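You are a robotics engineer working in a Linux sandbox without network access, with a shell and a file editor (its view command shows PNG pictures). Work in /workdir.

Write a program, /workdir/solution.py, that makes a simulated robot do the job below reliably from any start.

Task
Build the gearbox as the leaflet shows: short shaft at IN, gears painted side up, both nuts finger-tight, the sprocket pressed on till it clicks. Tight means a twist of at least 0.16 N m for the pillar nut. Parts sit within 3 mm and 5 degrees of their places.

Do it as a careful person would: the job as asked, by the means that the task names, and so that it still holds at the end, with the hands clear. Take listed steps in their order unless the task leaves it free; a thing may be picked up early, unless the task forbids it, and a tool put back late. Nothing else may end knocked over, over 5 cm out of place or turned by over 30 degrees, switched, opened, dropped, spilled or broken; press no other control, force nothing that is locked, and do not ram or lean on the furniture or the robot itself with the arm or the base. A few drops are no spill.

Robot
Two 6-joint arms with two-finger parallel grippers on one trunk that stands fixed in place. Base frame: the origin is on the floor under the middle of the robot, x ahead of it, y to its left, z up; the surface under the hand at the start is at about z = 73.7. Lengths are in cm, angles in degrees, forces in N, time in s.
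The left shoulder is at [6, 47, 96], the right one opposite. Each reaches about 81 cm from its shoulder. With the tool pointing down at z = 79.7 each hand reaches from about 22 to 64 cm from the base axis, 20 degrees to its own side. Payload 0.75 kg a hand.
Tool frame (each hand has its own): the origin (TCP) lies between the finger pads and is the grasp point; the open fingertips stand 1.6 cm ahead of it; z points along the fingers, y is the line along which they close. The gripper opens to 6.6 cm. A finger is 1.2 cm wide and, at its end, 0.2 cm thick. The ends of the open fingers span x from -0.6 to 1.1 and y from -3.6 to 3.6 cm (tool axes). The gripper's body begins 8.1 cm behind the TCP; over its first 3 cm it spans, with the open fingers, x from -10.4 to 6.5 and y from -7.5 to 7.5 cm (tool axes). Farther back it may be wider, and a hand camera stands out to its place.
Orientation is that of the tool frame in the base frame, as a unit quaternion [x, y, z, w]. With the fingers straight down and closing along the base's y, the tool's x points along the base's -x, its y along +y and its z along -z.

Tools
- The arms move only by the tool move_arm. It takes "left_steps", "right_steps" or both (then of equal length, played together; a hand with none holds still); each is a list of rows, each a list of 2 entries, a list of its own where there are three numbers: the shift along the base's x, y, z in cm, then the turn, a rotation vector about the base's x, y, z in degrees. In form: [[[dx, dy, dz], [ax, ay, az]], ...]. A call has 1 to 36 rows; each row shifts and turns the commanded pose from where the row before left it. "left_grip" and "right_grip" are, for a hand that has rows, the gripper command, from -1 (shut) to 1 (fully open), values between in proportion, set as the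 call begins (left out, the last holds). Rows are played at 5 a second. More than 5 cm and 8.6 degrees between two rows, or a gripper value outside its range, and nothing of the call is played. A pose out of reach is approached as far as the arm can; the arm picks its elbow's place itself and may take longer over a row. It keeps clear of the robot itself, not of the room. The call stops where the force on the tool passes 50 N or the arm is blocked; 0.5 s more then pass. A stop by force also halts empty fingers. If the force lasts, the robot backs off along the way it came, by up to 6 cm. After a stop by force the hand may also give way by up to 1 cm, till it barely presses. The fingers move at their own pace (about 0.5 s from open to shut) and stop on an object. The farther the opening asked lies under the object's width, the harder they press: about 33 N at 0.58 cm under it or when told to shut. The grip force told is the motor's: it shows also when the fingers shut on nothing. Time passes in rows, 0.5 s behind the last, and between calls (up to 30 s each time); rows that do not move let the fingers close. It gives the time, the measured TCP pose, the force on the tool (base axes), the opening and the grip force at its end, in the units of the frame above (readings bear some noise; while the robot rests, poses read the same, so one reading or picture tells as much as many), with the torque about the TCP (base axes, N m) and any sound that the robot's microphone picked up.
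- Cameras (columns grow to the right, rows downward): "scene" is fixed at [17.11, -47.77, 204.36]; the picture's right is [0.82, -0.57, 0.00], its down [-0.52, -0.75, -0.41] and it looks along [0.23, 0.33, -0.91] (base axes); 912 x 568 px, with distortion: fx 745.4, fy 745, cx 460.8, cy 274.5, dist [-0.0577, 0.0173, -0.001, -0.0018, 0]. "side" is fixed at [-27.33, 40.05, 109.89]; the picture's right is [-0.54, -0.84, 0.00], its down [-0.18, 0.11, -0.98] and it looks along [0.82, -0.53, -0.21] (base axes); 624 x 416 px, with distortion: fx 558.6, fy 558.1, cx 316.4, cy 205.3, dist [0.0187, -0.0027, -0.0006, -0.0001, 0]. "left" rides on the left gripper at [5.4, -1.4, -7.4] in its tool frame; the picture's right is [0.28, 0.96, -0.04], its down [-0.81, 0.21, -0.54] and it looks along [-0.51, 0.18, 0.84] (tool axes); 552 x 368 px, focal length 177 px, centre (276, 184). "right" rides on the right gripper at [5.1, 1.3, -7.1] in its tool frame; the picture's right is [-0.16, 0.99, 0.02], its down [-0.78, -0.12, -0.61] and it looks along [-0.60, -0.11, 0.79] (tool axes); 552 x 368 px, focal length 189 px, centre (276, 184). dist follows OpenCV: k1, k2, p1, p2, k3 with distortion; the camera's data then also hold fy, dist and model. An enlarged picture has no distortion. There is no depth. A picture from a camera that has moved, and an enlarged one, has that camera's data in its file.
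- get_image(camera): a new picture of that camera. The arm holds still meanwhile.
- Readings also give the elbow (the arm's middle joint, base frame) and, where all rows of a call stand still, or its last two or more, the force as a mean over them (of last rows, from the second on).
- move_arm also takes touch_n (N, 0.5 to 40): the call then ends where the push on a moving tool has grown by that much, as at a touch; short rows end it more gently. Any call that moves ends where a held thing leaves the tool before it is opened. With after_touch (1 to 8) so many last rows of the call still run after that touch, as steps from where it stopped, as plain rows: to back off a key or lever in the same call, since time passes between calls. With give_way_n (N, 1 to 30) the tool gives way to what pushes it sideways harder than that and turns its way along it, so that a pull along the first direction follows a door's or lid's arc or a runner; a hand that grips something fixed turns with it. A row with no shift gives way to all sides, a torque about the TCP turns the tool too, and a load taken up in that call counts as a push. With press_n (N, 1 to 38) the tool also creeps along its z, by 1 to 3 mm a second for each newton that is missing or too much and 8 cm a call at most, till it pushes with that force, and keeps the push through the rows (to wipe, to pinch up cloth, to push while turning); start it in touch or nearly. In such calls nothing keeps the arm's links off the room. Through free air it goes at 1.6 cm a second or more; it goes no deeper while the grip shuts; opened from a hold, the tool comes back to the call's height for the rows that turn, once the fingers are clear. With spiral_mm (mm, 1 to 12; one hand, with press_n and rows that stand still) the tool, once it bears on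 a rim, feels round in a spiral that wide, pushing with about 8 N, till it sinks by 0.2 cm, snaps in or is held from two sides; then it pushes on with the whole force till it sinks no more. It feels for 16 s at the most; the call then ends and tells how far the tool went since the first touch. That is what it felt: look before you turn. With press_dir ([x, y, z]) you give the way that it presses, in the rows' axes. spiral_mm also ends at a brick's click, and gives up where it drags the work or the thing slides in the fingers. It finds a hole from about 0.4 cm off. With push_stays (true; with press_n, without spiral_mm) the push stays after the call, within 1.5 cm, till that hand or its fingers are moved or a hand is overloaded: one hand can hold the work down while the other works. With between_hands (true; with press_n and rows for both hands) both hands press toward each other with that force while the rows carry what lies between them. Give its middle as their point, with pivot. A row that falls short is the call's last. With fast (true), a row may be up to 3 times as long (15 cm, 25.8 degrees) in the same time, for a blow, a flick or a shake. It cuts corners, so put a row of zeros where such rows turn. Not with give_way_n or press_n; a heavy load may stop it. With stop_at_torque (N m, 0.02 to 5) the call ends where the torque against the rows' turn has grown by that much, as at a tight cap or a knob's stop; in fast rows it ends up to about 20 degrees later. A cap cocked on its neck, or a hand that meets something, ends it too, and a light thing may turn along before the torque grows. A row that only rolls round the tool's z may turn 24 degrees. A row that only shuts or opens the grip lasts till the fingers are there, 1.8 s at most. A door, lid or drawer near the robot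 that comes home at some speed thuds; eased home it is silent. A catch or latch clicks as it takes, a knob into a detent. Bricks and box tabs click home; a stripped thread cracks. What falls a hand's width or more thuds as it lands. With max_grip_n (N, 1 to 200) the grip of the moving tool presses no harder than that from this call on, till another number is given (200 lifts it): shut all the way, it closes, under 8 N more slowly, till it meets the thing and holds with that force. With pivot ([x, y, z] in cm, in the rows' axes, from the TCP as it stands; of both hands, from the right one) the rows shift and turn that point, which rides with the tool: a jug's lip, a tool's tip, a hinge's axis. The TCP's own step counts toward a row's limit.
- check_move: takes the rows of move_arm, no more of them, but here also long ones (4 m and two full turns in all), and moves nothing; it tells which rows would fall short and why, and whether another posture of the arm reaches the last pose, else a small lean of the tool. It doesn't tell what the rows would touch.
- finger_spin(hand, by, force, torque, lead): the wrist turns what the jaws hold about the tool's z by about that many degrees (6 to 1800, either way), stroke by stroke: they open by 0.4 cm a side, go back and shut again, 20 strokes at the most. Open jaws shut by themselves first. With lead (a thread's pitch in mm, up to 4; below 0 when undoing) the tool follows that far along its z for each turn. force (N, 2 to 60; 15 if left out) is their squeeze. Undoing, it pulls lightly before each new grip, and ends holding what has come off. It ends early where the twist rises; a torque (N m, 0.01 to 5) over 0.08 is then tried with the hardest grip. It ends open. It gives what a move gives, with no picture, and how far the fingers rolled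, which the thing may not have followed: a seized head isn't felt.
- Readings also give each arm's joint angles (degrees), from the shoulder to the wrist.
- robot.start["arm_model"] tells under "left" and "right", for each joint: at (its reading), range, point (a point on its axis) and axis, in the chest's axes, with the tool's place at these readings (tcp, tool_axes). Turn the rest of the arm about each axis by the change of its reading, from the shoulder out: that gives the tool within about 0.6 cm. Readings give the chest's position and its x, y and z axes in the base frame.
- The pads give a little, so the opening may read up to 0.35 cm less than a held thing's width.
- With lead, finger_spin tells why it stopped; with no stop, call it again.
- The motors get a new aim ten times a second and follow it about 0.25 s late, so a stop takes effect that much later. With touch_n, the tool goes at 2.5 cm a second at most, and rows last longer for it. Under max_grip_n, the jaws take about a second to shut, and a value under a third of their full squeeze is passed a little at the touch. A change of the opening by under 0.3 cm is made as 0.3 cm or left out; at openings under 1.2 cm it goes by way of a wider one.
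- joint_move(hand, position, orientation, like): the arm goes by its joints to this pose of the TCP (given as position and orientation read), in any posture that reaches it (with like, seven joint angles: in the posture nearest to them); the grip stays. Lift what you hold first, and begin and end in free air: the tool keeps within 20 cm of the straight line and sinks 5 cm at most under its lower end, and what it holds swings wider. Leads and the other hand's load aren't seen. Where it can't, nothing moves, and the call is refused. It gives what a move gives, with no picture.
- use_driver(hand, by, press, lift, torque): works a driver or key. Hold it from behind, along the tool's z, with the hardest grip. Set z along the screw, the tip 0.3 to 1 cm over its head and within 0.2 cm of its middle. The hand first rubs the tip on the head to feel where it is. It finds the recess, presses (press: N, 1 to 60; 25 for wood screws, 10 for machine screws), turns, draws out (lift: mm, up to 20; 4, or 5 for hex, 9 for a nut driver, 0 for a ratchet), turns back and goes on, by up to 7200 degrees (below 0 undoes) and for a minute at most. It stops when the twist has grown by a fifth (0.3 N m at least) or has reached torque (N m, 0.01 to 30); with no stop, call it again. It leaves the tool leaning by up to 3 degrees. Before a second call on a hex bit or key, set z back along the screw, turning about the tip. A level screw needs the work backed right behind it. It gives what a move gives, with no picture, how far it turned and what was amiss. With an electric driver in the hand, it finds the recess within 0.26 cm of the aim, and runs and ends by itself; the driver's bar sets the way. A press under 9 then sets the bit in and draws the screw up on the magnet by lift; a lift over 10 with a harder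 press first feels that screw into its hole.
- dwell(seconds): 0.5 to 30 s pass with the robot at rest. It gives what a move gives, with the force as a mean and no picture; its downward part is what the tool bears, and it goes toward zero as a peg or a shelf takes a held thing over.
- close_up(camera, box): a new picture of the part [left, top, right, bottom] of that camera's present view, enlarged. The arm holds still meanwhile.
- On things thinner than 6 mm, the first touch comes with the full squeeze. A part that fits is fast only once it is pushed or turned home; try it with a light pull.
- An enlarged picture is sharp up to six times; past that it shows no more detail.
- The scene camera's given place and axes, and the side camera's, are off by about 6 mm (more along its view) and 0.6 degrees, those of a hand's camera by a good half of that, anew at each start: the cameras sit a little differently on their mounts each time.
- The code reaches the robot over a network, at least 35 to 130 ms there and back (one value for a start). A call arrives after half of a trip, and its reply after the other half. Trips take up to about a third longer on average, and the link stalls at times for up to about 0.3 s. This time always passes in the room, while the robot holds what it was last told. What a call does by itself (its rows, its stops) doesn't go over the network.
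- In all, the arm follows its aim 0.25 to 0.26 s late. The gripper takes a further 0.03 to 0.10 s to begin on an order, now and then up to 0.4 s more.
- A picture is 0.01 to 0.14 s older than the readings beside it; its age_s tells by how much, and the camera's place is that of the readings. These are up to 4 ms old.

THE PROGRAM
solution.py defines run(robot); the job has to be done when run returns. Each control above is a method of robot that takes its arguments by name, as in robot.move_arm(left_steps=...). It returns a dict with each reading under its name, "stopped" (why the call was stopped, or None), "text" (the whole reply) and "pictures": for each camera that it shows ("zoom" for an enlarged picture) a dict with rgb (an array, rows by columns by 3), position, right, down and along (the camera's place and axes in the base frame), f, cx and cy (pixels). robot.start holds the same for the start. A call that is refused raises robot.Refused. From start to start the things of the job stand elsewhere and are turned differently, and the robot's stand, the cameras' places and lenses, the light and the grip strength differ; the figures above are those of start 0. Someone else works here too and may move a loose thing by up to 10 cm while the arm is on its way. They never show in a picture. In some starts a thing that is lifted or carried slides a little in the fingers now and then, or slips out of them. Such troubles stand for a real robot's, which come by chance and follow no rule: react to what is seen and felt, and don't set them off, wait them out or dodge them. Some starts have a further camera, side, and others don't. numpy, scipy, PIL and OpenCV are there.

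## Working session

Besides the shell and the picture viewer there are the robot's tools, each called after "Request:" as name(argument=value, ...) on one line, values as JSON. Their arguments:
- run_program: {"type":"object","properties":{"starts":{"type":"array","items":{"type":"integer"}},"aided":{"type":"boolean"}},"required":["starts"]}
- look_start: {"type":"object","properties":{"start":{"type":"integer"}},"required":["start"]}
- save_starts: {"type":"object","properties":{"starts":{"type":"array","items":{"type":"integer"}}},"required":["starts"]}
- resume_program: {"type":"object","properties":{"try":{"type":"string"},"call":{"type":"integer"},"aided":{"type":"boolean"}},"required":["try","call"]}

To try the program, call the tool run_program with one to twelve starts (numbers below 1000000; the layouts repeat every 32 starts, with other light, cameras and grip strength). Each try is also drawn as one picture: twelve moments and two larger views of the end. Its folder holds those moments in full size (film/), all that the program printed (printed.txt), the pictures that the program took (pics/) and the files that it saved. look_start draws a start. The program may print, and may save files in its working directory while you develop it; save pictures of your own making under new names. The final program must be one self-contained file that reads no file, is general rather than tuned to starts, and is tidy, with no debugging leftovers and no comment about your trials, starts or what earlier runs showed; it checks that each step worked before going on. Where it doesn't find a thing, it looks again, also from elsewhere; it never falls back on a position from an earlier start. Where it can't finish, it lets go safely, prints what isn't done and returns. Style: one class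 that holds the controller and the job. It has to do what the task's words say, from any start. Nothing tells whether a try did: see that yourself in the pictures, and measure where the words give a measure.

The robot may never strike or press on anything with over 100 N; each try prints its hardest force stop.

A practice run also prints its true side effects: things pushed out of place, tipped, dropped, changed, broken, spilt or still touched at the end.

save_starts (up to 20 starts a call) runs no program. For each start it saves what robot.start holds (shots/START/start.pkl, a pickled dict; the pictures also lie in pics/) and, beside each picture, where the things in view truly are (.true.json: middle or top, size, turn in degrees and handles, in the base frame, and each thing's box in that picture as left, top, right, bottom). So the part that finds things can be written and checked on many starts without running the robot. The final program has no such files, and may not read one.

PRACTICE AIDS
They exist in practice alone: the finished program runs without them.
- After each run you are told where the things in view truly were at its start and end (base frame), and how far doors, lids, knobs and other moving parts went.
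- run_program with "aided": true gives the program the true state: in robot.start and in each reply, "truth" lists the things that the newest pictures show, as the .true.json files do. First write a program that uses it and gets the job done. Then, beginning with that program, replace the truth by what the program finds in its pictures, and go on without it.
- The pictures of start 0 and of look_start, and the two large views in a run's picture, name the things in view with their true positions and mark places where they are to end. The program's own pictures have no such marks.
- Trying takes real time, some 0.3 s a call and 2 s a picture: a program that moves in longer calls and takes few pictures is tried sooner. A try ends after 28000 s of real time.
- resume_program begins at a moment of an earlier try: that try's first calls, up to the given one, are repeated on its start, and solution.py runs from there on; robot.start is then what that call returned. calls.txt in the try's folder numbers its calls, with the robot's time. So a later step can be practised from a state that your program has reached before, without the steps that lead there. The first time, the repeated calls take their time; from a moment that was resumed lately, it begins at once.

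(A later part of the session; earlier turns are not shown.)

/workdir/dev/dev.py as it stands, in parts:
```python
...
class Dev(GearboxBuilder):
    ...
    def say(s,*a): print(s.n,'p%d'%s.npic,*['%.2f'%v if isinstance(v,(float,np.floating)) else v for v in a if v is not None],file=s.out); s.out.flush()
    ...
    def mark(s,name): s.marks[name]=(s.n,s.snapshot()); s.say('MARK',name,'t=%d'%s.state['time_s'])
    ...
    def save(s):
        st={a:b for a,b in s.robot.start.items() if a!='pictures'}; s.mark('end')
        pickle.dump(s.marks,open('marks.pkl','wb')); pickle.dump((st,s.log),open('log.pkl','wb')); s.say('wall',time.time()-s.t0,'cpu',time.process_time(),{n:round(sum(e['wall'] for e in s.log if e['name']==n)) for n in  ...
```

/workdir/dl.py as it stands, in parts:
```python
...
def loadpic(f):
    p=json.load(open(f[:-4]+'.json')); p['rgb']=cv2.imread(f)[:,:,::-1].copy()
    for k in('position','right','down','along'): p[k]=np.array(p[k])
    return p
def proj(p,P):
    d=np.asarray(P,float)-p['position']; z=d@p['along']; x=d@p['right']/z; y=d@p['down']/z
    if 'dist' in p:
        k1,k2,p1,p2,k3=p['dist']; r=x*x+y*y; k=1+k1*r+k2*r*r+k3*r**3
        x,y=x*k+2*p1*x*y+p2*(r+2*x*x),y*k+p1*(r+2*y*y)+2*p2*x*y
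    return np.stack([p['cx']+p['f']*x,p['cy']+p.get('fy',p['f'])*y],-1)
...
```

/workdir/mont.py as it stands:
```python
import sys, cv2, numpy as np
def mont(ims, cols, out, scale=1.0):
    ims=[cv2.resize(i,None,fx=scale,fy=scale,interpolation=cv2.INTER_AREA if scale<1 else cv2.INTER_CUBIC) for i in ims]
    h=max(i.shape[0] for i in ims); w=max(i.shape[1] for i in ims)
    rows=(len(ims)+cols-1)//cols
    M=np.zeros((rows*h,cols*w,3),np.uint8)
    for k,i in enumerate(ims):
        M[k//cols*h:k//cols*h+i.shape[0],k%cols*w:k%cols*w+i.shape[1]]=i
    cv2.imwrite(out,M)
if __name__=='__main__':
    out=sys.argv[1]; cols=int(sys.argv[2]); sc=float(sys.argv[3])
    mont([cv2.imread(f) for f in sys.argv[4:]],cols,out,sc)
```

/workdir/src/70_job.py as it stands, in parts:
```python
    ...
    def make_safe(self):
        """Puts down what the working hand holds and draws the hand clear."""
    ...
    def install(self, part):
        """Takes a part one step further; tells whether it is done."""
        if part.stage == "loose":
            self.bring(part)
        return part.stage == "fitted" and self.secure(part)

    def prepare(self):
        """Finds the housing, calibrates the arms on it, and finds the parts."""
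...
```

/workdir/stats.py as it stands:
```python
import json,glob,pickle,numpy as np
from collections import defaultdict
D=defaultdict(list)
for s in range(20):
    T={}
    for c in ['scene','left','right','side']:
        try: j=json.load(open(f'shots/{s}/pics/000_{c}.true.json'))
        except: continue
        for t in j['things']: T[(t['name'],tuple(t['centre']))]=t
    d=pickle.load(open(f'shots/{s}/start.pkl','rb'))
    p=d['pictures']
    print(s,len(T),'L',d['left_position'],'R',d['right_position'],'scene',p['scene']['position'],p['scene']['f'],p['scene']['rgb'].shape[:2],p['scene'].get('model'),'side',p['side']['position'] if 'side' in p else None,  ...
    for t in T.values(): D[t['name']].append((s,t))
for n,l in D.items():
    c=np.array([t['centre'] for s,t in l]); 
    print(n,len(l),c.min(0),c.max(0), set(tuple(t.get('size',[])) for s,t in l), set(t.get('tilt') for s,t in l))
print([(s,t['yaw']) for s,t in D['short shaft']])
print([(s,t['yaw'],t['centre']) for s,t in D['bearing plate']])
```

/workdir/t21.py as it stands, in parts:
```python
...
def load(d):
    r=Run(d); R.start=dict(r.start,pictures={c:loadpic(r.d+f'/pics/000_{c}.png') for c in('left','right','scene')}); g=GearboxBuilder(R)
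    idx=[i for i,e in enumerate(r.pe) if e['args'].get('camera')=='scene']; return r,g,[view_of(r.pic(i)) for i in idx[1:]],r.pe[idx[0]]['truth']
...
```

View /workdir/runs/030_start26/film.png

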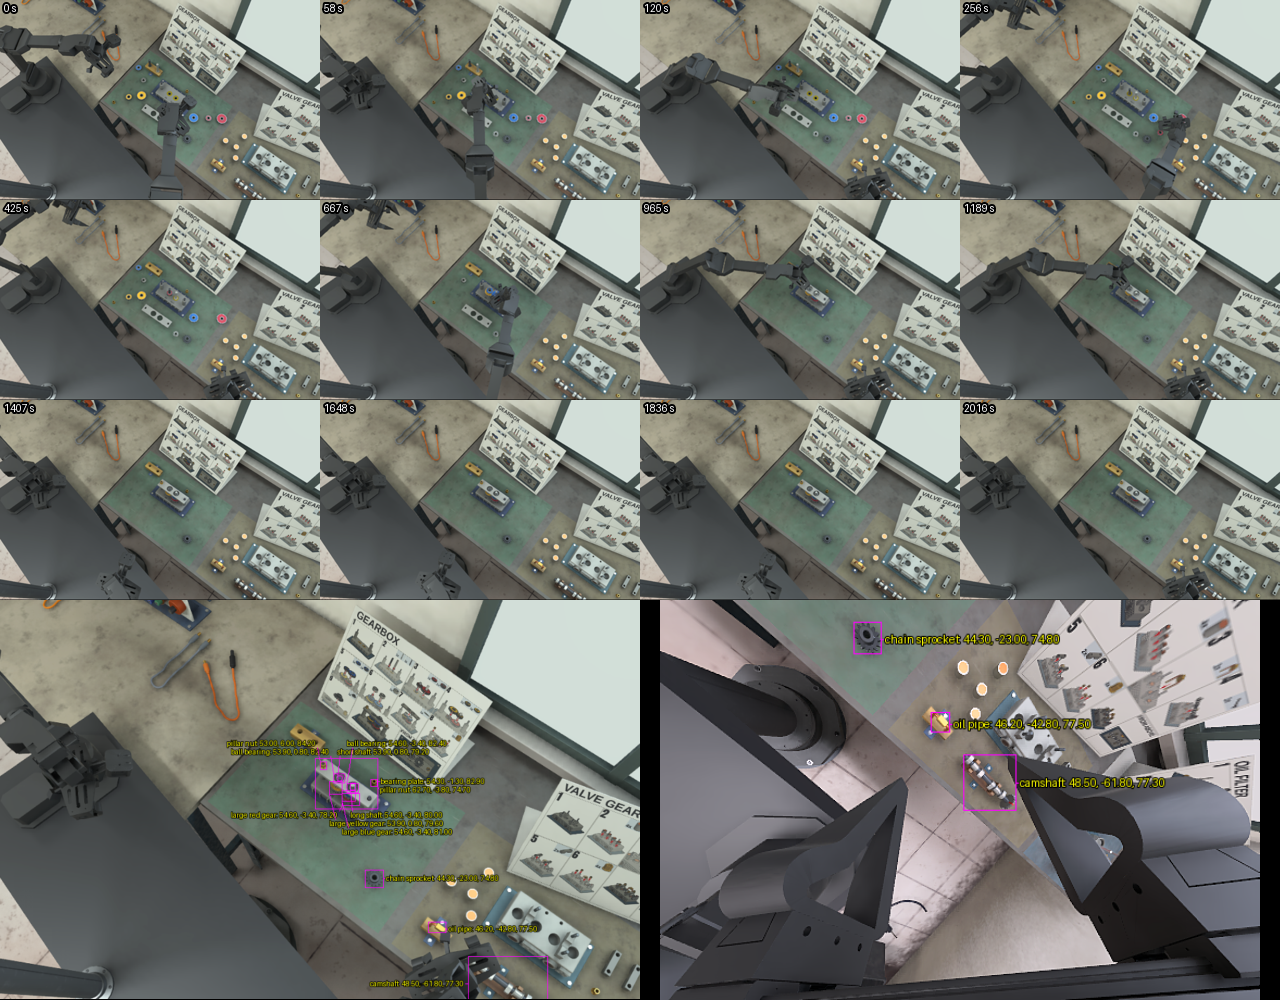

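View /workdir/runs/030_start29/film.png

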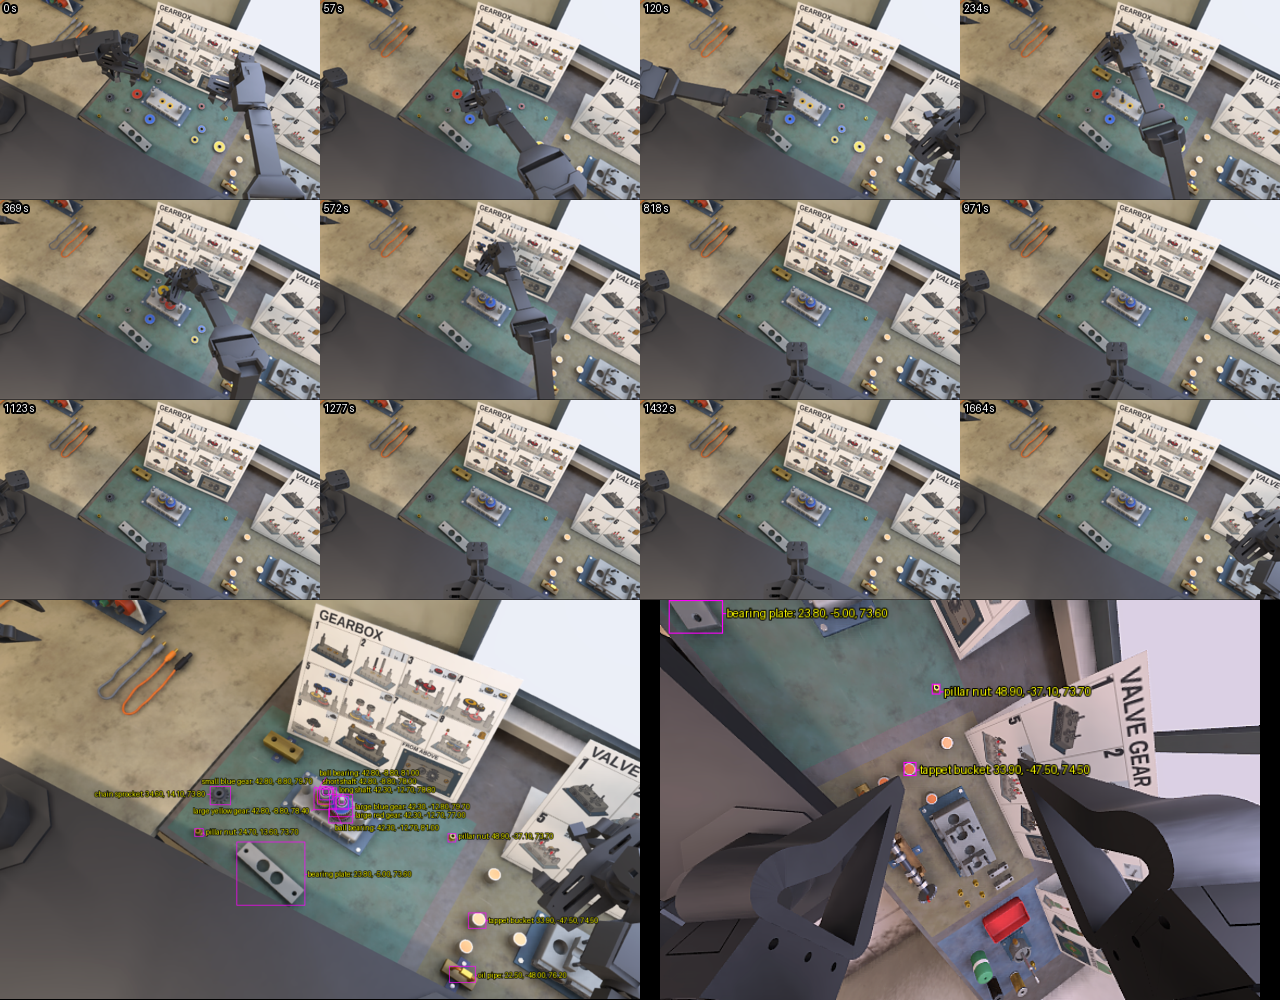

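View /workdir/runs/030_start30/film.png

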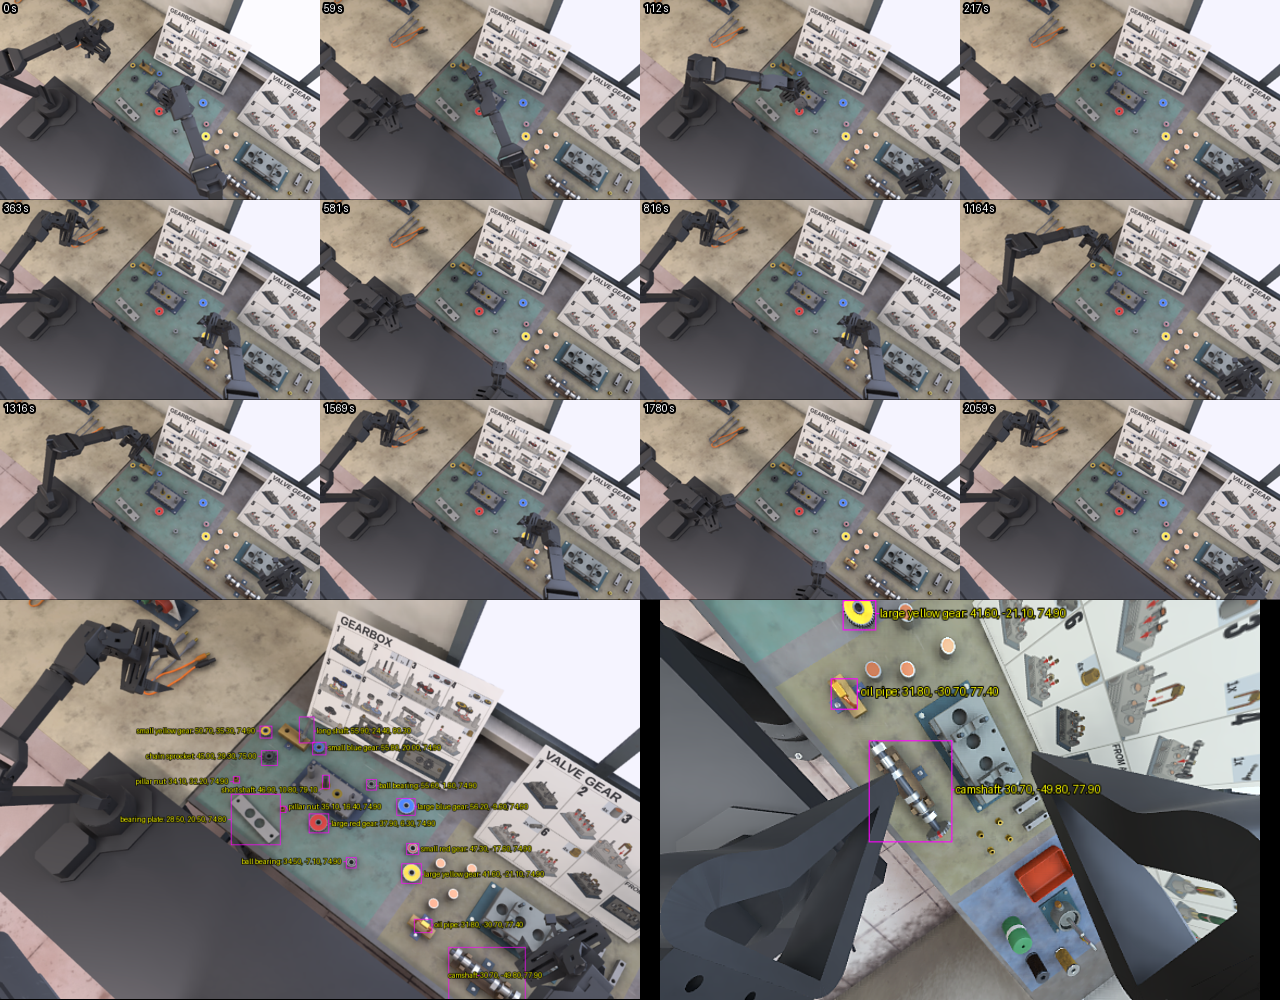

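```bash
cd /workdir; ls runs/030_start30 runs/030_start30/film; head -c 1200 runs/030_start30/calls.txt; cat build.py; cat dev/dev.py; cat dev/full.py; cat dl.py
```

```text
runs/030_start30:
calls.txt
film
film.png
pics
printed.txt
solution.py

runs/030_start30/film:
00_0s.png
01_59s.png
02_112s.png
03_217s.png
04_363s.png
05_581s.png
06_816s.png
07_1164s.png
08_1316s.png
09_1569s.png
10_1780s.png
11_2059s.png
1 0.9 s joint_move
2 6.7 s move_arm
3 7.6 s joint_move
4 14.8 s move_arm
5 14.9 s get_image
6 25.4 s get_image
7 25.5 s close_up
8 25.7 s close_up
9 25.8 s close_up
10 25.9 s close_up
11 26.1 s close_up
12 26.2 s close_up
13 26.3 s close_up
14 26.4 s close_up
15 26.6 s close_up
16 26.7 s close_up
17 26.8 s close_up
18 26.9 s close_up
19 27.1 s close_up
20 35.0 s move_arm
21 37.0 s move_arm
22 37.1 s get_image
23 37.1 s close_up
24 37.3 s get_image
25 37.4 s close_up
26 42.5 s move_arm
27 42.6 s get_image
28 42.7 s close_up
29 46.8 s move_arm
30 46.9 s get_image
31 46.9 s close_up
32 50.3 s move_arm
33 50.4 s get_image
34 50.5 s close_up
35 59.2 s move_arm
36 63.2 s move_arm
37 63.3 s get_image
38 63.4 s close_up
39 68.0 s move_arm
40 68.1 s get_image
41 68.2 s close_up
42 76.8 s move_arm
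43 83.6 s move_arm
44 91.5 s move_arm
45 91.6 s get_image
46 91.7 s close_up
47 91.9 s get_image
48 92.0 s close_up
49 96.1 s move_arm
50 96.2 s get_image
51 96.2 s close_up
52 99.9 s move_arm
53 100.0 s get_image
54 100.1 s close_up
55 103.4 s move_arm
56 103.5 s get_image
57 103.5 s close_up
58 112.1 s move_arm
59 114.7 s move_arm
60 114.7 s get_image
61 114.8 s close_up
62 118.9 s move_arm
63 11import sys,glob,pickle,base64
fs=sorted(glob.glob('/workdir/src/*.py')); extra=''
if len(sys.argv)>1: fs=fs[:-1]+['/workdir/dev/dev.py',f'/workdir/dev/{sys.argv[1]}.py']
if len(sys.argv)>2:
    d=glob.glob('/workdir/runs/'+sys.argv[2]+('' if 'start' in sys.argv[2] else '*'))[0]; n,b=pickle.load(open(d+'/marks.pkl','rb'))[sys.argv[3]]
    extra='SNAPN=%d\nSNAP=%r\nFIRST=%s\n'%(n,base64.b64encode(b),sys.argv[4] if len(sys.argv)>4 else sys.argv[3][1:] if sys.argv[3][1:].isdigit() else 0); print('resume',d,'call',n)
open('/workdir/solution.py','w').write(''.join(open(f).read() for f in fs)+extra)
open('/workdir/core.py','w').write(''.join(open(f).read() for f in sorted(glob.glob('/workdir/src/*.py'))))

import pickle, time, traceback
np.set_printoptions(precision=2, suppress=True, linewidth=200)
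KEEP=('housing','scale','doubt','fixtures','scene','clutter','clicked','upset','misleading')
NM={'bearing':'ball bearing','plate':'bearing plate','nut':'pillar nut','sprocket':'chain sprocket'}
class Dev(GearboxBuilder):
    def __init__(s, robot):
        s.log=[]; s.marks={}; s.n=0; s.npic=0; s.tag=''; s.out=open('out.txt','w'); s.things=robot.start.get('truth',[]); s.t0=time.time()
        if 'SNAP' in globals():
            s.n=SNAPN
            for c in('left','right','scene'):
                s.n+=1; robot.start['pictures'][c]=robot.get_image(camera=c)['pictures'][c]; s.log.append(dict(pic=s.npic,name='get_image',wall=0,args={})); s.npic+=1
        super().__init__(robot)
    def say(s,*a): print(s.n,'p%d'%s.npic,*['%.2f'%v if isinstance(v,(float,np.floating)) else v for v in a if v is not None],file=s.out); s.out.flush()
    note=say
    def call(s,name,**k):
        c=time.process_time(); t=time.time(); s.n+=1; r=super().call(name,**k)
        if r.get('truth'): s.things=r['truth']
        e=dict(n=s.n,cpu=c,wall=time.time()-t,name=name,args=k,tag=s.tag,truth=r.get('truth'),state={a:b for a,b in s.state.items() if a not in('pictures','truth','arm_model')})
        if r.get('pictures'): e['pic']=s.npic; s.npic+=1; e['snap']=s.snapshot() if name=='get_image' else None
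        extra=[l for l in r['text'].split('\n') if not l.startswith(('left','right','chest','time_s','taken','stop')) and 'times; it has' not in l]
        if extra or r['stopped']: s.say('REPLY',r['stopped'],extra)
        s.log.append(e); return r
    def snapshot(s):
        return pickle.dumps(dict(arms=[{k:v for k,v in vars(a).items() if k not in('held','lens')}|{'held':[i for i,p in enumerate(s.parts) if p is a.held]} for a in s.arms],parts=[(p.frame,p.stage,p.socket,p.roll) for p in s.parts],rest={k:getattr(s,k) for k in KEEP},able=[i for i,a in enumerate(s.arms) if any(a is b for b in s.able)],busy=[i for i,a in enumerate(s.arms) if a is s.busy]))
    def mark(s,name): s.marks[name]=(s.n,s.snapshot()); s.say('MARK',name,'t=%d'%s.state['time_s'])
    def restore(s):
        import base64; d=pickle.loads(base64.b64decode(SNAP)); vars(s).update(d['rest']); s.busy=s.arms[d['busy'][0]] if d['busy'] else None; s.able=[s.arms[i] for i in d['able'][::-1]]
        for a,b in zip(s.arms,d['arms']): vars(a).update(b); a.held=s.parts[a.held[0]] if a.held else None
        for p,b in zip(s.parts,d['parts']): p.frame,p.stage=b[:2]; p.socket=b[2] if len(b)>2 else b[0] if p.shape=='shaft' else None; assume(p,[q for q in p.guises if q.roll==(b[3] if len(b)>3 else 0)][0],p.frame)
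    def thing(s,name,near=None):
        c=[t for t in s.things if t['name']==name]
        if not c: return None
        return c[0] if near is None else min(c,key=lambda t:length(np.array(t['centre'][:len(near)])-near))
    def truly(s,part,F):
        P=carry(F,UP*part.height*s.scale/2); t=s.thing(NM.get(part.name,part.name),P)
        return t and 'TRUE %s y%d t%d'%(np.round(t['centre']-P,1),t['yaw'],t['tilt'])
    def install(s,part):
        m='p%d'%[p is part for p in s.parts].index(True)
        if m not in s.marks: s.mark(m)
        return super().install(part)
    def make_safe(s):
        s.mark('safe%d'%s.n); super().make_safe()
    def tighten(s,nut):
        s.mark('t%d'%[p is nut for p in s.parts].index(True)); r=super().tighten(nut); s.say('TWIST',r); return r
    def save(s):
        st={a:b for a,b in s.robot.start.items() if a!='pictures'}; s.mark('end')
        pickle.dump(s.marks,open('marks.pkl','wb')); pickle.dump((st,s.log),open('log.pkl','wb')); s.say('wall',time.time()-s.t0,'cpu',time.process_time(),{n:round(sum(e['wall'] for e in s.log if e['name']==n)) for n in {e['name'] for e in s.log}})
def run(robot):
    x=Dev(robot)
    try:
        if 'SNAP' in globals():
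            x.restore(); x.prepare=lambda:True; x.bring_forward=lambda p:True; first=FIRST; inst=x.install
            x.install=lambda p: inst(p) if [q is p for q in x.parts].index(True)>=first else True
        x.build(); x.call('get_image',camera='scene')
    except Exception: traceback.print_exc()
    x.save()
# offline helpers
import json,glob,pickle,numpy as np,cv2,os
from scipy.spatial.transform import Rotation as Rot
np.set_printoptions(precision=2,suppress=True,linewidth=200)
def start(s): return pickle.load(open(f'/workdir/shots/{s}/start.pkl','rb'))
def truth(s):
    T={}
    for c in ['scene','left','right','side']:
        try: j=json.load(open(f'/workdir/shots/{s}/pics/000_{c}.true.json'))
        except: continue
        for t in j['things']: T[(t['name'],tuple(t['centre']))]=t
    return list(T.values())
def loadpic(f):
    p=json.load(open(f[:-4]+'.json')); p['rgb']=cv2.imread(f)[:,:,::-1].copy()
    for k in('position','right','down','along'): p[k]=np.array(p[k])
    return p
def proj(p,P):
    d=np.asarray(P,float)-p['position']; z=d@p['along']; x=d@p['right']/z; y=d@p['down']/z
    if 'dist' in p:
        k1,k2,p1,p2,k3=p['dist']; r=x*x+y*y; k=1+k1*r+k2*r*r+k3*r**3
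        x,y=x*k+2*p1*x*y+p2*(r+2*x*x),y*k+p1*(r+2*y*y)+2*p2*x*y
    return np.stack([p['cx']+p['f']*x,p['cy']+p.get('fy',p['f'])*y],-1)
def ortho(p,x0,x1,y0,y1,z,res):
    xs=np.arange(x1,x0,-res); ys=np.arange(y1,y0,-res)
    X,Y=np.meshgrid(xs,ys,indexing='ij'); uv=proj(p,np.stack([X,Y,0*X+z],-1)).astype(np.float32)-0.5
    return cv2.remap(p['rgb'],uv[...,0],uv[...,1],cv2.INTER_LINEAR)
def plot(series,out,W=1400,H=130,names=None):
    M=np.full((H*len(series),W,3),255,np.uint8)
    for k,S in enumerate(series):
        S=np.atleast_2d(np.array(S,float)); lo,hi=np.nanmin(S),np.nanmax(S)
        for s,c in zip(S,[(200,0,0),(0,0,200),(0,150,0),(0,0,0)]):
            P=np.stack([np.linspace(60,W-5,len(s)),H*k+H-8-(s-lo)/(hi-lo+1e-9)*(H-16)],1).astype(np.int32)
            cv2.polylines(M,[P],False,c,1,cv2.LINE_AA)
            for p in P: cv2.circle(M,tuple(map(int,p)),2,c,-1)
        cv2.putText(M,'%.2f'%hi,(2,H*k+14),0,.4,(0,0,0)); cv2.putText(M,'%.2f'%lo,(2,H*k+H-5),0,.4,(0,0,0)); M[H*k]=150
        if names: cv2.putText(M,names[k],(2,H*k+H//2),0,.45,(0,0,0))
    cv2.imwrite(out,M)
class Run:
    def __init__(s,d):
        s.d=d if os.path.exists(d) else glob.glob('/workdir/runs/'+d+'*')[0]
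        s.start,s.log=pickle.load(open(s.d+'/log.pkl','rb'))
        s.files=sorted([f for f in glob.glob(s.d+'/pics/*.png') if not os.path.basename(f).startswith('000')],key=lambda f:int(os.path.basename(f).split('_')[0]))
        s.pe=[e for e in s.log if 'pic' in e]; s.files=s.files[-len(s.pe):]
    def pic(s,i): return loadpic(s.files[i])
from mont import mont
def overlay(view,rows,frame,k=1,img=None,col=(0,0,255)):
    import core
    if img is None: img=cv2.resize(np.clip(view.image[:,:,::-1],0,255).astype(np.uint8),None,fx=k,fy=k,interpolation=cv2.INTER_CUBIC)
    px,n,_=core.draw_model(view,rows,frame)
    for p in px: cv2.circle(img,tuple(int(v) for v in np.round(((p+.5)*k-.5)*16)),14,col,-1,cv2.LINE_AA,4)
    return img
def world(run,mark):
    import core
    r=Run(run); d=pickle.loads(pickle.load(open(r.d+'/marks.pkl','rb'))[mark][1])
    class R: pass
    f=lambda c:loadpic(sorted(glob.glob(r.d+f'/pics/*_{c}.png'))[0]); R.start=dict(r.start,pictures={c:f(c) for c in('left','right','scene')}); g=core.GearboxBuilder(R)
    vars(g).update(d['rest']); g.able=[g.arms[i] for i in d.get('able',[0,1])[::-1]]
    for a,b in zip(g.arms,d['arms']): vars(a).update(b); a.held=g.parts[a.held[0]] if a.held else None
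    for p,b in zip(g.parts,d['parts']): p.frame,p.stage=b[:2]; p.socket=b[2] if len(b)>2 else b[0] if p.shape=='shaft' else None; vars(p).update(vars([q for q in p.guises if q.roll==(b[3] if len(b)>3 else 0)][0]))
    def replay(i):
        g.k=i
        def call(name,**k):
            e=r.pe[g.k]; p=r.pic(g.k); g.k+=1; g.state=e['state']; return dict(pictures={c:p for c in('left','right','zoom','scene')})
        g.call=call; g.state=r.pe[i]['state']
    g.replay=replay; g.note=print
    return r,g
def at_pic(r,g,i,after=True):
    "builder state as it was just after (or before) the look that starts with picture i"
    e=next(x for x in r.pe[i+after:] if x.get('snap')); d=pickle.loads(e['snap']); vars(g).update(d['rest'])
    for a,b in zip(g.arms,d['arms']): vars(a).update(b); a.held=g.parts[a.held[0]] if a.held else None
    for p,b in zip(g.parts,d['parts']): p.frame,p.stage=b[:2]; p.socket=b[2] if len(b)>2 else b[0] if p.shape=='shaft' else None; vars(p).update(vars([q for q in p.guises if q.roll==(b[3] if len(b)>3 else 0)][0]))
    g.replay(i); return g.arms[r.pe[i]['args']['camera']=='right']
```

```bash
cd /workdir && sed -n 100,150p runs/030_start30/calls.txt | tr '\n' ';'; echo; grep -v "move_arm$\|get_image$\|close_up$\|joint_move$" runs/030_start*/calls.txt | grep -v torque | head -60; ls runs/030_start30/pics/*.png | sed -n 60,110p | xargs -n1 basename | tr '\n' ' '; cat mont.py
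```

```text
100 193.5 s close_up;101 195.5 s move_arm;102 196.7 s move_arm;103 198.8 s move_arm;104 198.8 s get_image;105 198.9 s close_up;106 200.9 s move_arm;107 202.5 s move_arm;108 203.5 s move_arm;109 204.5 s joint_move;110 206.7 s move_arm;111 206.8 s get_image;112 206.9 s close_up;113 215.2 s move_arm;114 217.0 s move_arm;115 217.9 s joint_move;116 225.0 s move_arm;117 225.1 s get_image;118 225.2 s close_up;119 225.3 s close_up;120 225.4 s close_up;121 225.5 s close_up;122 225.7 s close_up;123 225.8 s close_up;124 225.9 s close_up;125 226.0 s close_up;126 226.1 s close_up;127 226.3 s close_up;128 226.4 s close_up;129 226.5 s close_up;130 226.6 s close_up;131 264.4 s move_arm;132 266.6 s move_arm;133 266.7 s get_image;134 266.8 s close_up;135 268.0 s move_arm;136 275.9 s move_arm;137 278.1 s move_arm;138 278.2 s get_image;139 278.4 s close_up;140 278.5 s close_up;141 278.6 s close_up;142 278.7 s close_up;143 278.8 s close_up;144 278.9 s close_up;145 279.1 s close_up;146 279.2 s close_up;147 279.3 s close_up;148 279.4 s close_up;149 279.5 s close_up;150 279.6 s close_up;
110_left.png 111_zoom.png 113_left.png 114_zoom.png 117_left.png 118_zoom.png 122_left.png 123_zoom.png 130_left.png 131_zoom.png 137_scene.png 138_zoom.png 139_zoom.png 140_zoom.png 141_zoom.png 142_zoom.png 143_zoom.png 144_zoom.png 145_zoom.png 146_zoom.png 147_zoom.png 148_zoom.png 149_zoom.png 150_zoom.png 154_left.png 155_zoom.png 159_scene.png 160_zoom.png 161_zoom.png 162_zoom.png 163_zoom.png 164_zoom.png 165_zoom.png 166_zoom.png 167_zoom.png 168_zoom.png 169_zoom.png 170_zoom.png 171_zoom.png 172_zoom.png 176_left.png 177_zoom.png 179_left.png 180_zoom.png 183_left.png 184_zoom.png 188_right.png 189_zoom.png 191_right.png 192_zoom.png 196_left.png import sys, cv2, numpy as np
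def mont(ims, cols, out, scale=1.0):
    ims=[cv2.resize(i,None,fx=scale,fy=scale,interpolation=cv2.INTER_AREA if scale<1 else cv2.INTER_CUBIC) for i in ims]
    h=max(i.shape[0] for i in ims); w=max(i.shape[1] for i in ims)
    rows=(len(ims)+cols-1)//cols
    M=np.zeros((rows*h,cols*w,3),np.uint8)
    for k,i in enumerate(ims):
        M[k//cols*h:k//cols*h+i.shape[0],k%cols*w:k%cols*w+i.shape[1]]=i
    cv2.imwrite(out,M)
if __name__=='__main__':
    out=sys.argv[1]; cols=int(sys.argv[2]); sc=float(sys.argv[3])
    mont([cv2.imread(f) for f in sys.argv[4:]],cols,out,sc)
```

```bash
cd /workdir && P=runs/030_start30/pics; python3 mont.py tmp/a.png 3 0.85 $P/123_zoom.png $P/130_left.png $P/131_zoom.png $P/154_left.png $P/155_zoom.png $P/177_zoom.png; head -c 600 runs/030_start30/printed.txt
```

```text
Stopped, as the long shaft is not where it was. Not done: long shaft, small red gear, large red gear, large yellow gear, small yellow gear, small blue gear, large blue gear, bearing, bearing, plate, nut, nut, sprocket.
```

View /workdir/tmp/a.png

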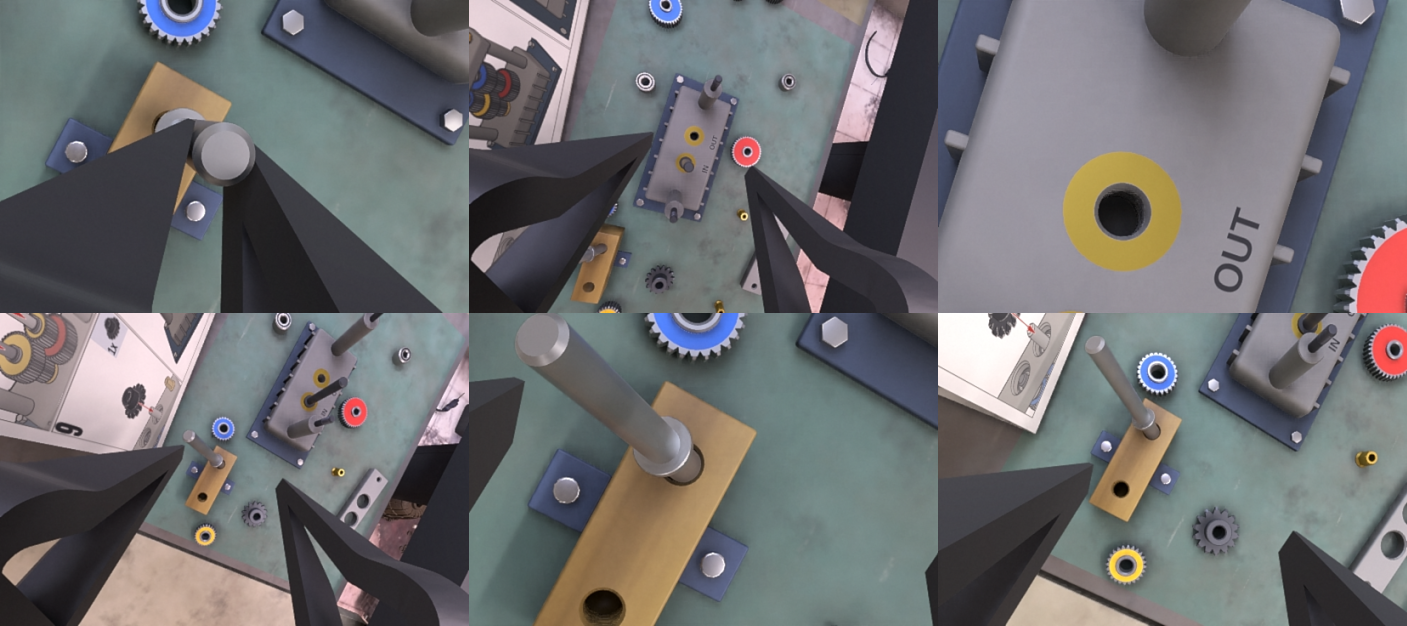

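Request:
save_starts(starts=[20,21,22,23,24,25,26,27,28,29,30,31])

```text
shots/20: start.pkl, pics/000_scene.true.json, pics/000_right.true.json, pics/000_left.true.json, pics/000_side.true.json
shots/21: start.pkl, pics/000_scene.true.json, pics/000_right.true.json, pics/000_left.true.json, pics/000_side.true.json
shots/22: start.pkl, pics/000_scene.true.json, pics/000_right.true.json, pics/000_left.true.json, pics/000_side.true.json
shots/23: start.pkl, pics/000_scene.true.json, pics/000_right.true.json, pics/000_left.true.json, pics/000_side.true.json
shots/24: start.pkl, pics/000_scene.true.json, pics/000_right.true.json, pics/000_left.true.json, pics/000_side.true.json
shots/25: start.pkl, pics/000_scene.true.json, pics/000_right.true.json, pics/000_left.true.json, pics/000_side.true.json
shots/26: start.pkl, pics/000_scene.true.json, pics/000_right.true.json, pics/000_left.true.json, pics/000_side.true.json
shots/27: start.pkl, pics/000_scene.true.json, pics/000_right.true.json, pics/000_left.true.json, pics/000_side.true.json
shots/28: start.pkl, pics/000_scene.true.json, pics/000_right.true.json, pics/000_left.true.json, pics/000_side.true.json
shots/29: start.pkl, pics/000_scene.true.json, pics/000_right.true.json, pics/000_left.true.json, pics/000_side.true.json
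shots/30: start.pkl, pics/000_scene.true.json, pics/000_right.true.json, pics/000_left.true.json, pics/000_side.true.json
shots/31: start.pkl, pics/000_scene.true.json, pics/000_right.true.json, pics/000_left.true.json, pics/000_side.true.json
```

```bash
cd /workdir && python3 - <<'E'
import json,dl
j=json.load(open('shots/26/pics/000_scene.true.json'))
print({k:(v if k!='things' else v[:1]) for k,v in j.items()})
E
grep -l "truth(" t*.py e*.py stats.py | tr '\n' ' '; head -c 2500 t42.py; echo ----; head -c 1500 t30.py
```

```text
{'time_s': 0.0, 'things': [{'name': 'short shaft', 'centre': [57.5, 20.9, 78.6], 'size': [1.9, 1.9, 8.4], 'yaw': -80.0, 'tilt': 0, 'foot_top_z': [74.4, 82.8], 'box': [423, 169, 432, 191]}]}
t1.py t14.py t20.py t6.py import glob,sys,re,numpy as np,dl,cv2,core
from core import *
L=[]
for d in sorted(sum([glob.glob('runs/%s*'%a) for a in sys.argv[1:]],[])):
    for l in open(d+'/out.txt'):
        m=re.search(r'(=====|relay) ([a-z ]+) (left|right)',l)
        if m: name=m[2]
        m=re.search(r' p(\d+) hold (\S+) (\S+)',l)
        if m: L.append((max(float(m[2]),float(m[3])),'hold',name,d,int(m[1])))
        m=re.search(r' p(\d+) seen ([a-z ]+) (\S+)',l)
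        if m and float(m[3])>.5: L.append((float(m[3]),'seen',m[2],d,int(m[1])))
L.sort(); done=set(); ims=[]
for n in ('short shaft','long shaft','gear','bearing','plate','nut','sprocket'): print(n,np.percentile([x[0] for x in L if x[1]=='hold' and n in x[2]],[0,10,50]))
for s,k,name,d,i in L:
    if (k,name,d) in done or len(ims)>=12 or sum(x[:2]==(k,name) for x in done)>=2: continue
    done.add((k,name,d)); r,g=dl.world(d,'end'); arm=dl.at_pic(r,g,i-2,False); g.note=lambda *a:0; F=[]; fe=core.fit_edges
    def spy(v,m,*a,**kw):
        f=fe(v,m,*a,**kw)
        if a[1][0]<1: F.append((f.support,m,f.frame,v[-1]))
        return f
    core.fit_edges=spy
    try:
        if k=='hold': g.look_at_held(arm)
        else: g.height_over_seat(arm,[p for p in g.parts if p.name==name and p.stage=='fitted'][-1])
    except Setback: pass
    core.fit_edges=fe; s2,m,f,v=max(F,key=lambda x:x[0]); rows=m(inverse(f)[:3,3]); px,nn,seen=draw_model(v,rows,f); o,st=find_edges(v,px,nn,seen[:,6:9],2); ok=(abs(o)<1)&(st>4)
    im=dl.overlay(v,seen[ok],f,1,None,(0,255,0)); im=dl.overlay(v,seen[~ok],f,1,im); c=(px.max(0)+px.min(0))/2; h=int(np.ptp(px,axis=0).max()*1.15)
    im=cv2.resize(cv2.getRectSubPix(im,(h,h),tuple(c)),(300,300)); cv2.putText(im,'%s %s %.2f'%(d[5:],k,s2),(2,12),0,.45,(255,255,0)); ims.append(im)
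cv2.imwrite('tmp/a.png',np.vstack([np.hstack(ims[k:k+4]) for k in range(0,12,4)]))
----
import dl,numpy as np,core,glob,sys
P=core.solid(-3,0,0,0,83,(20,60))[None]
for d in sorted(sum([glob.glob('runs/'+a+'*') for a in sys.argv[1:]],[])):
    try: r,g=dl.world(d,'p0')
    except Exception as e: continue
    out=[]
    for e in r.log:
        a=e['args']
        if e['name']!='move_arm': continue
        arm=g.arms['right_steps' in a]; g.state=e['state']; B=core.gripper_balls(g.opening(arm),arm.mount[:3,3]); T=g.reading(arm)
        p=core.carry(T,B[:,:3]); b,u=core.outside(P,p[:,None]); gap=(np.hypot(np.maximum(b,0),np.maximum(u,0))+np.minimum(np.maximum(b,u),0))[:,0]-B[:,3]
        i=gap.argmin(); out.append((round(gap[i],1),e['n'],B[i,:3].round(1).tolist(),p[i].round(1).tolist(),e['state'][arm.hand+'_contact_force']))
    out.sort()
    if out[0][0]<2.5: print(d[5:],out[0],out[1][:2])
```

```bash
cd /workdir && python3 - <<'E'
import cv2,numpy as np
from mont import mont
mont([cv2.imread(f'shots/{s}/pics/000_scene.png')[0:330,380:860] for s in range(20,32)],4,'tmp/a.png',0.9)
E
```

```text
(no output)
```

View /workdir/tmp/a.png

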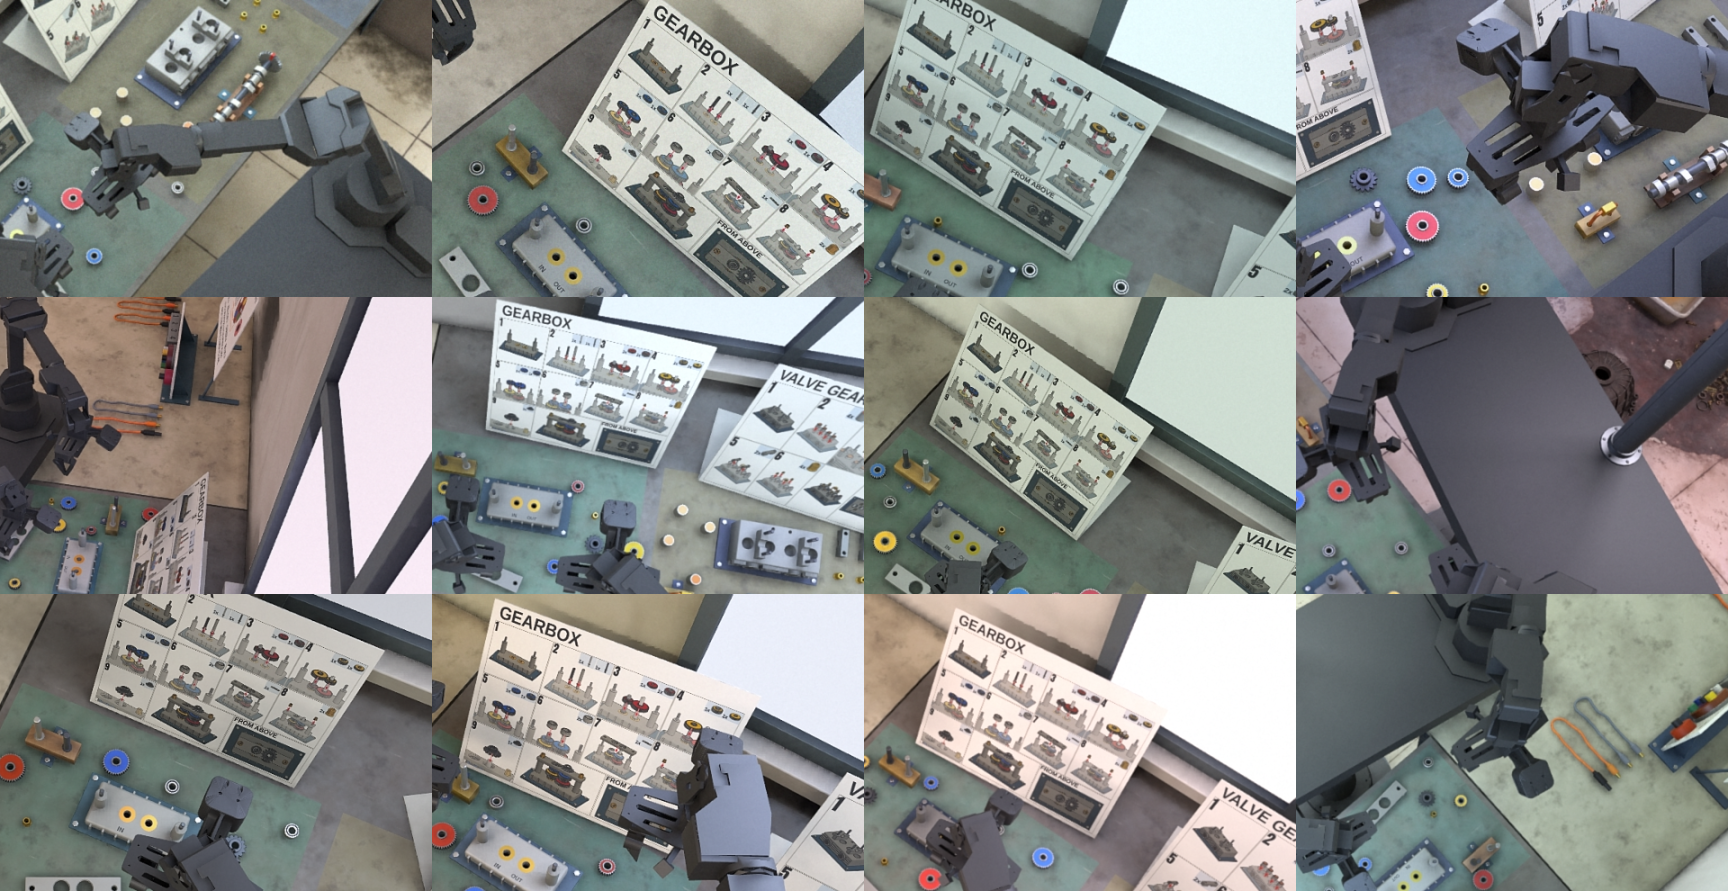

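```bash
cd /workdir && python3 - <<'E'
import cv2,numpy as np,glob,dl
from mont import mont
H={20:(49.7,9.1,6),23:(46,-3.6,-6),24:(42.8,9.5,14),27:(43.1,9.2,13),31:(48.7,2.4,11),21:(51.2,4.2,15)}
ims=[]
for s,(x,y,a) in H.items():
    a=np.radians(a); ex=np.array([np.cos(a),np.sin(a),0]); ey=np.array([-ex[1],ex[0],0]); up=ex*np.sin(.58)+np.array([0,0,np.cos(.58)])
    o=np.array([x,y,74])+15*ex
    U,V=np.meshgrid(np.arange(26,-28,-.1),np.arange(29,-3,-.1)); P=o+U[...,None]*ey+V[...,None]*up
    out=np.zeros(P.shape,np.uint8)
    fs=sorted(glob.glob(f'runs/030_start{s}/pics/*.png'),key=lambda f:int(f.split('/')[-1].split('_')[0]))
    fs=[f for f in fs if 'scene' in f][1:2]
    for f in fs:
        p=dl.loadpic(f); uv=dl.proj(p,P).astype(np.float32)-.5
        out=cv2.remap(p['rgb'][:,:,::-1],uv[...,0],uv[...,1],cv2.INTER_CUBIC)
    ims.append(out)
mont(ims,3,'tmp/a.png',1.0)
E
```

```text
(no output)
```

View /workdir/tmp/a.png

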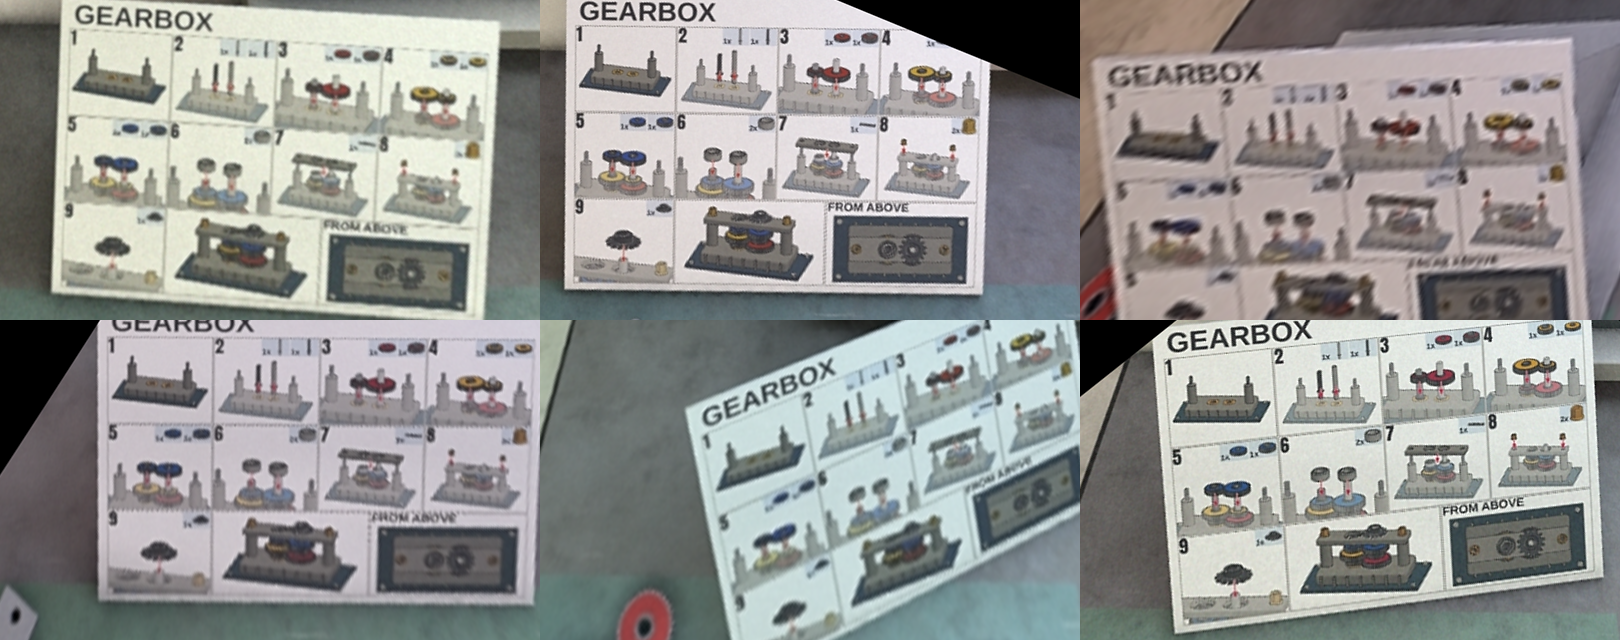

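```bash
cd /workdir; cat > dev/short.py <<'E'
def run(robot):
    x=Dev(robot)
    try:
        x.prepare(); x.mark('prep')
        for p in x.parts[:2]:
            x.install(p)
    except Setback as e:
        x.say('SETBACK',e); x.make_safe(); x.mark('after')
    except Exception: traceback.print_exc()
    x.save()
E
python3 build.py short
```

```text
(no output)
```

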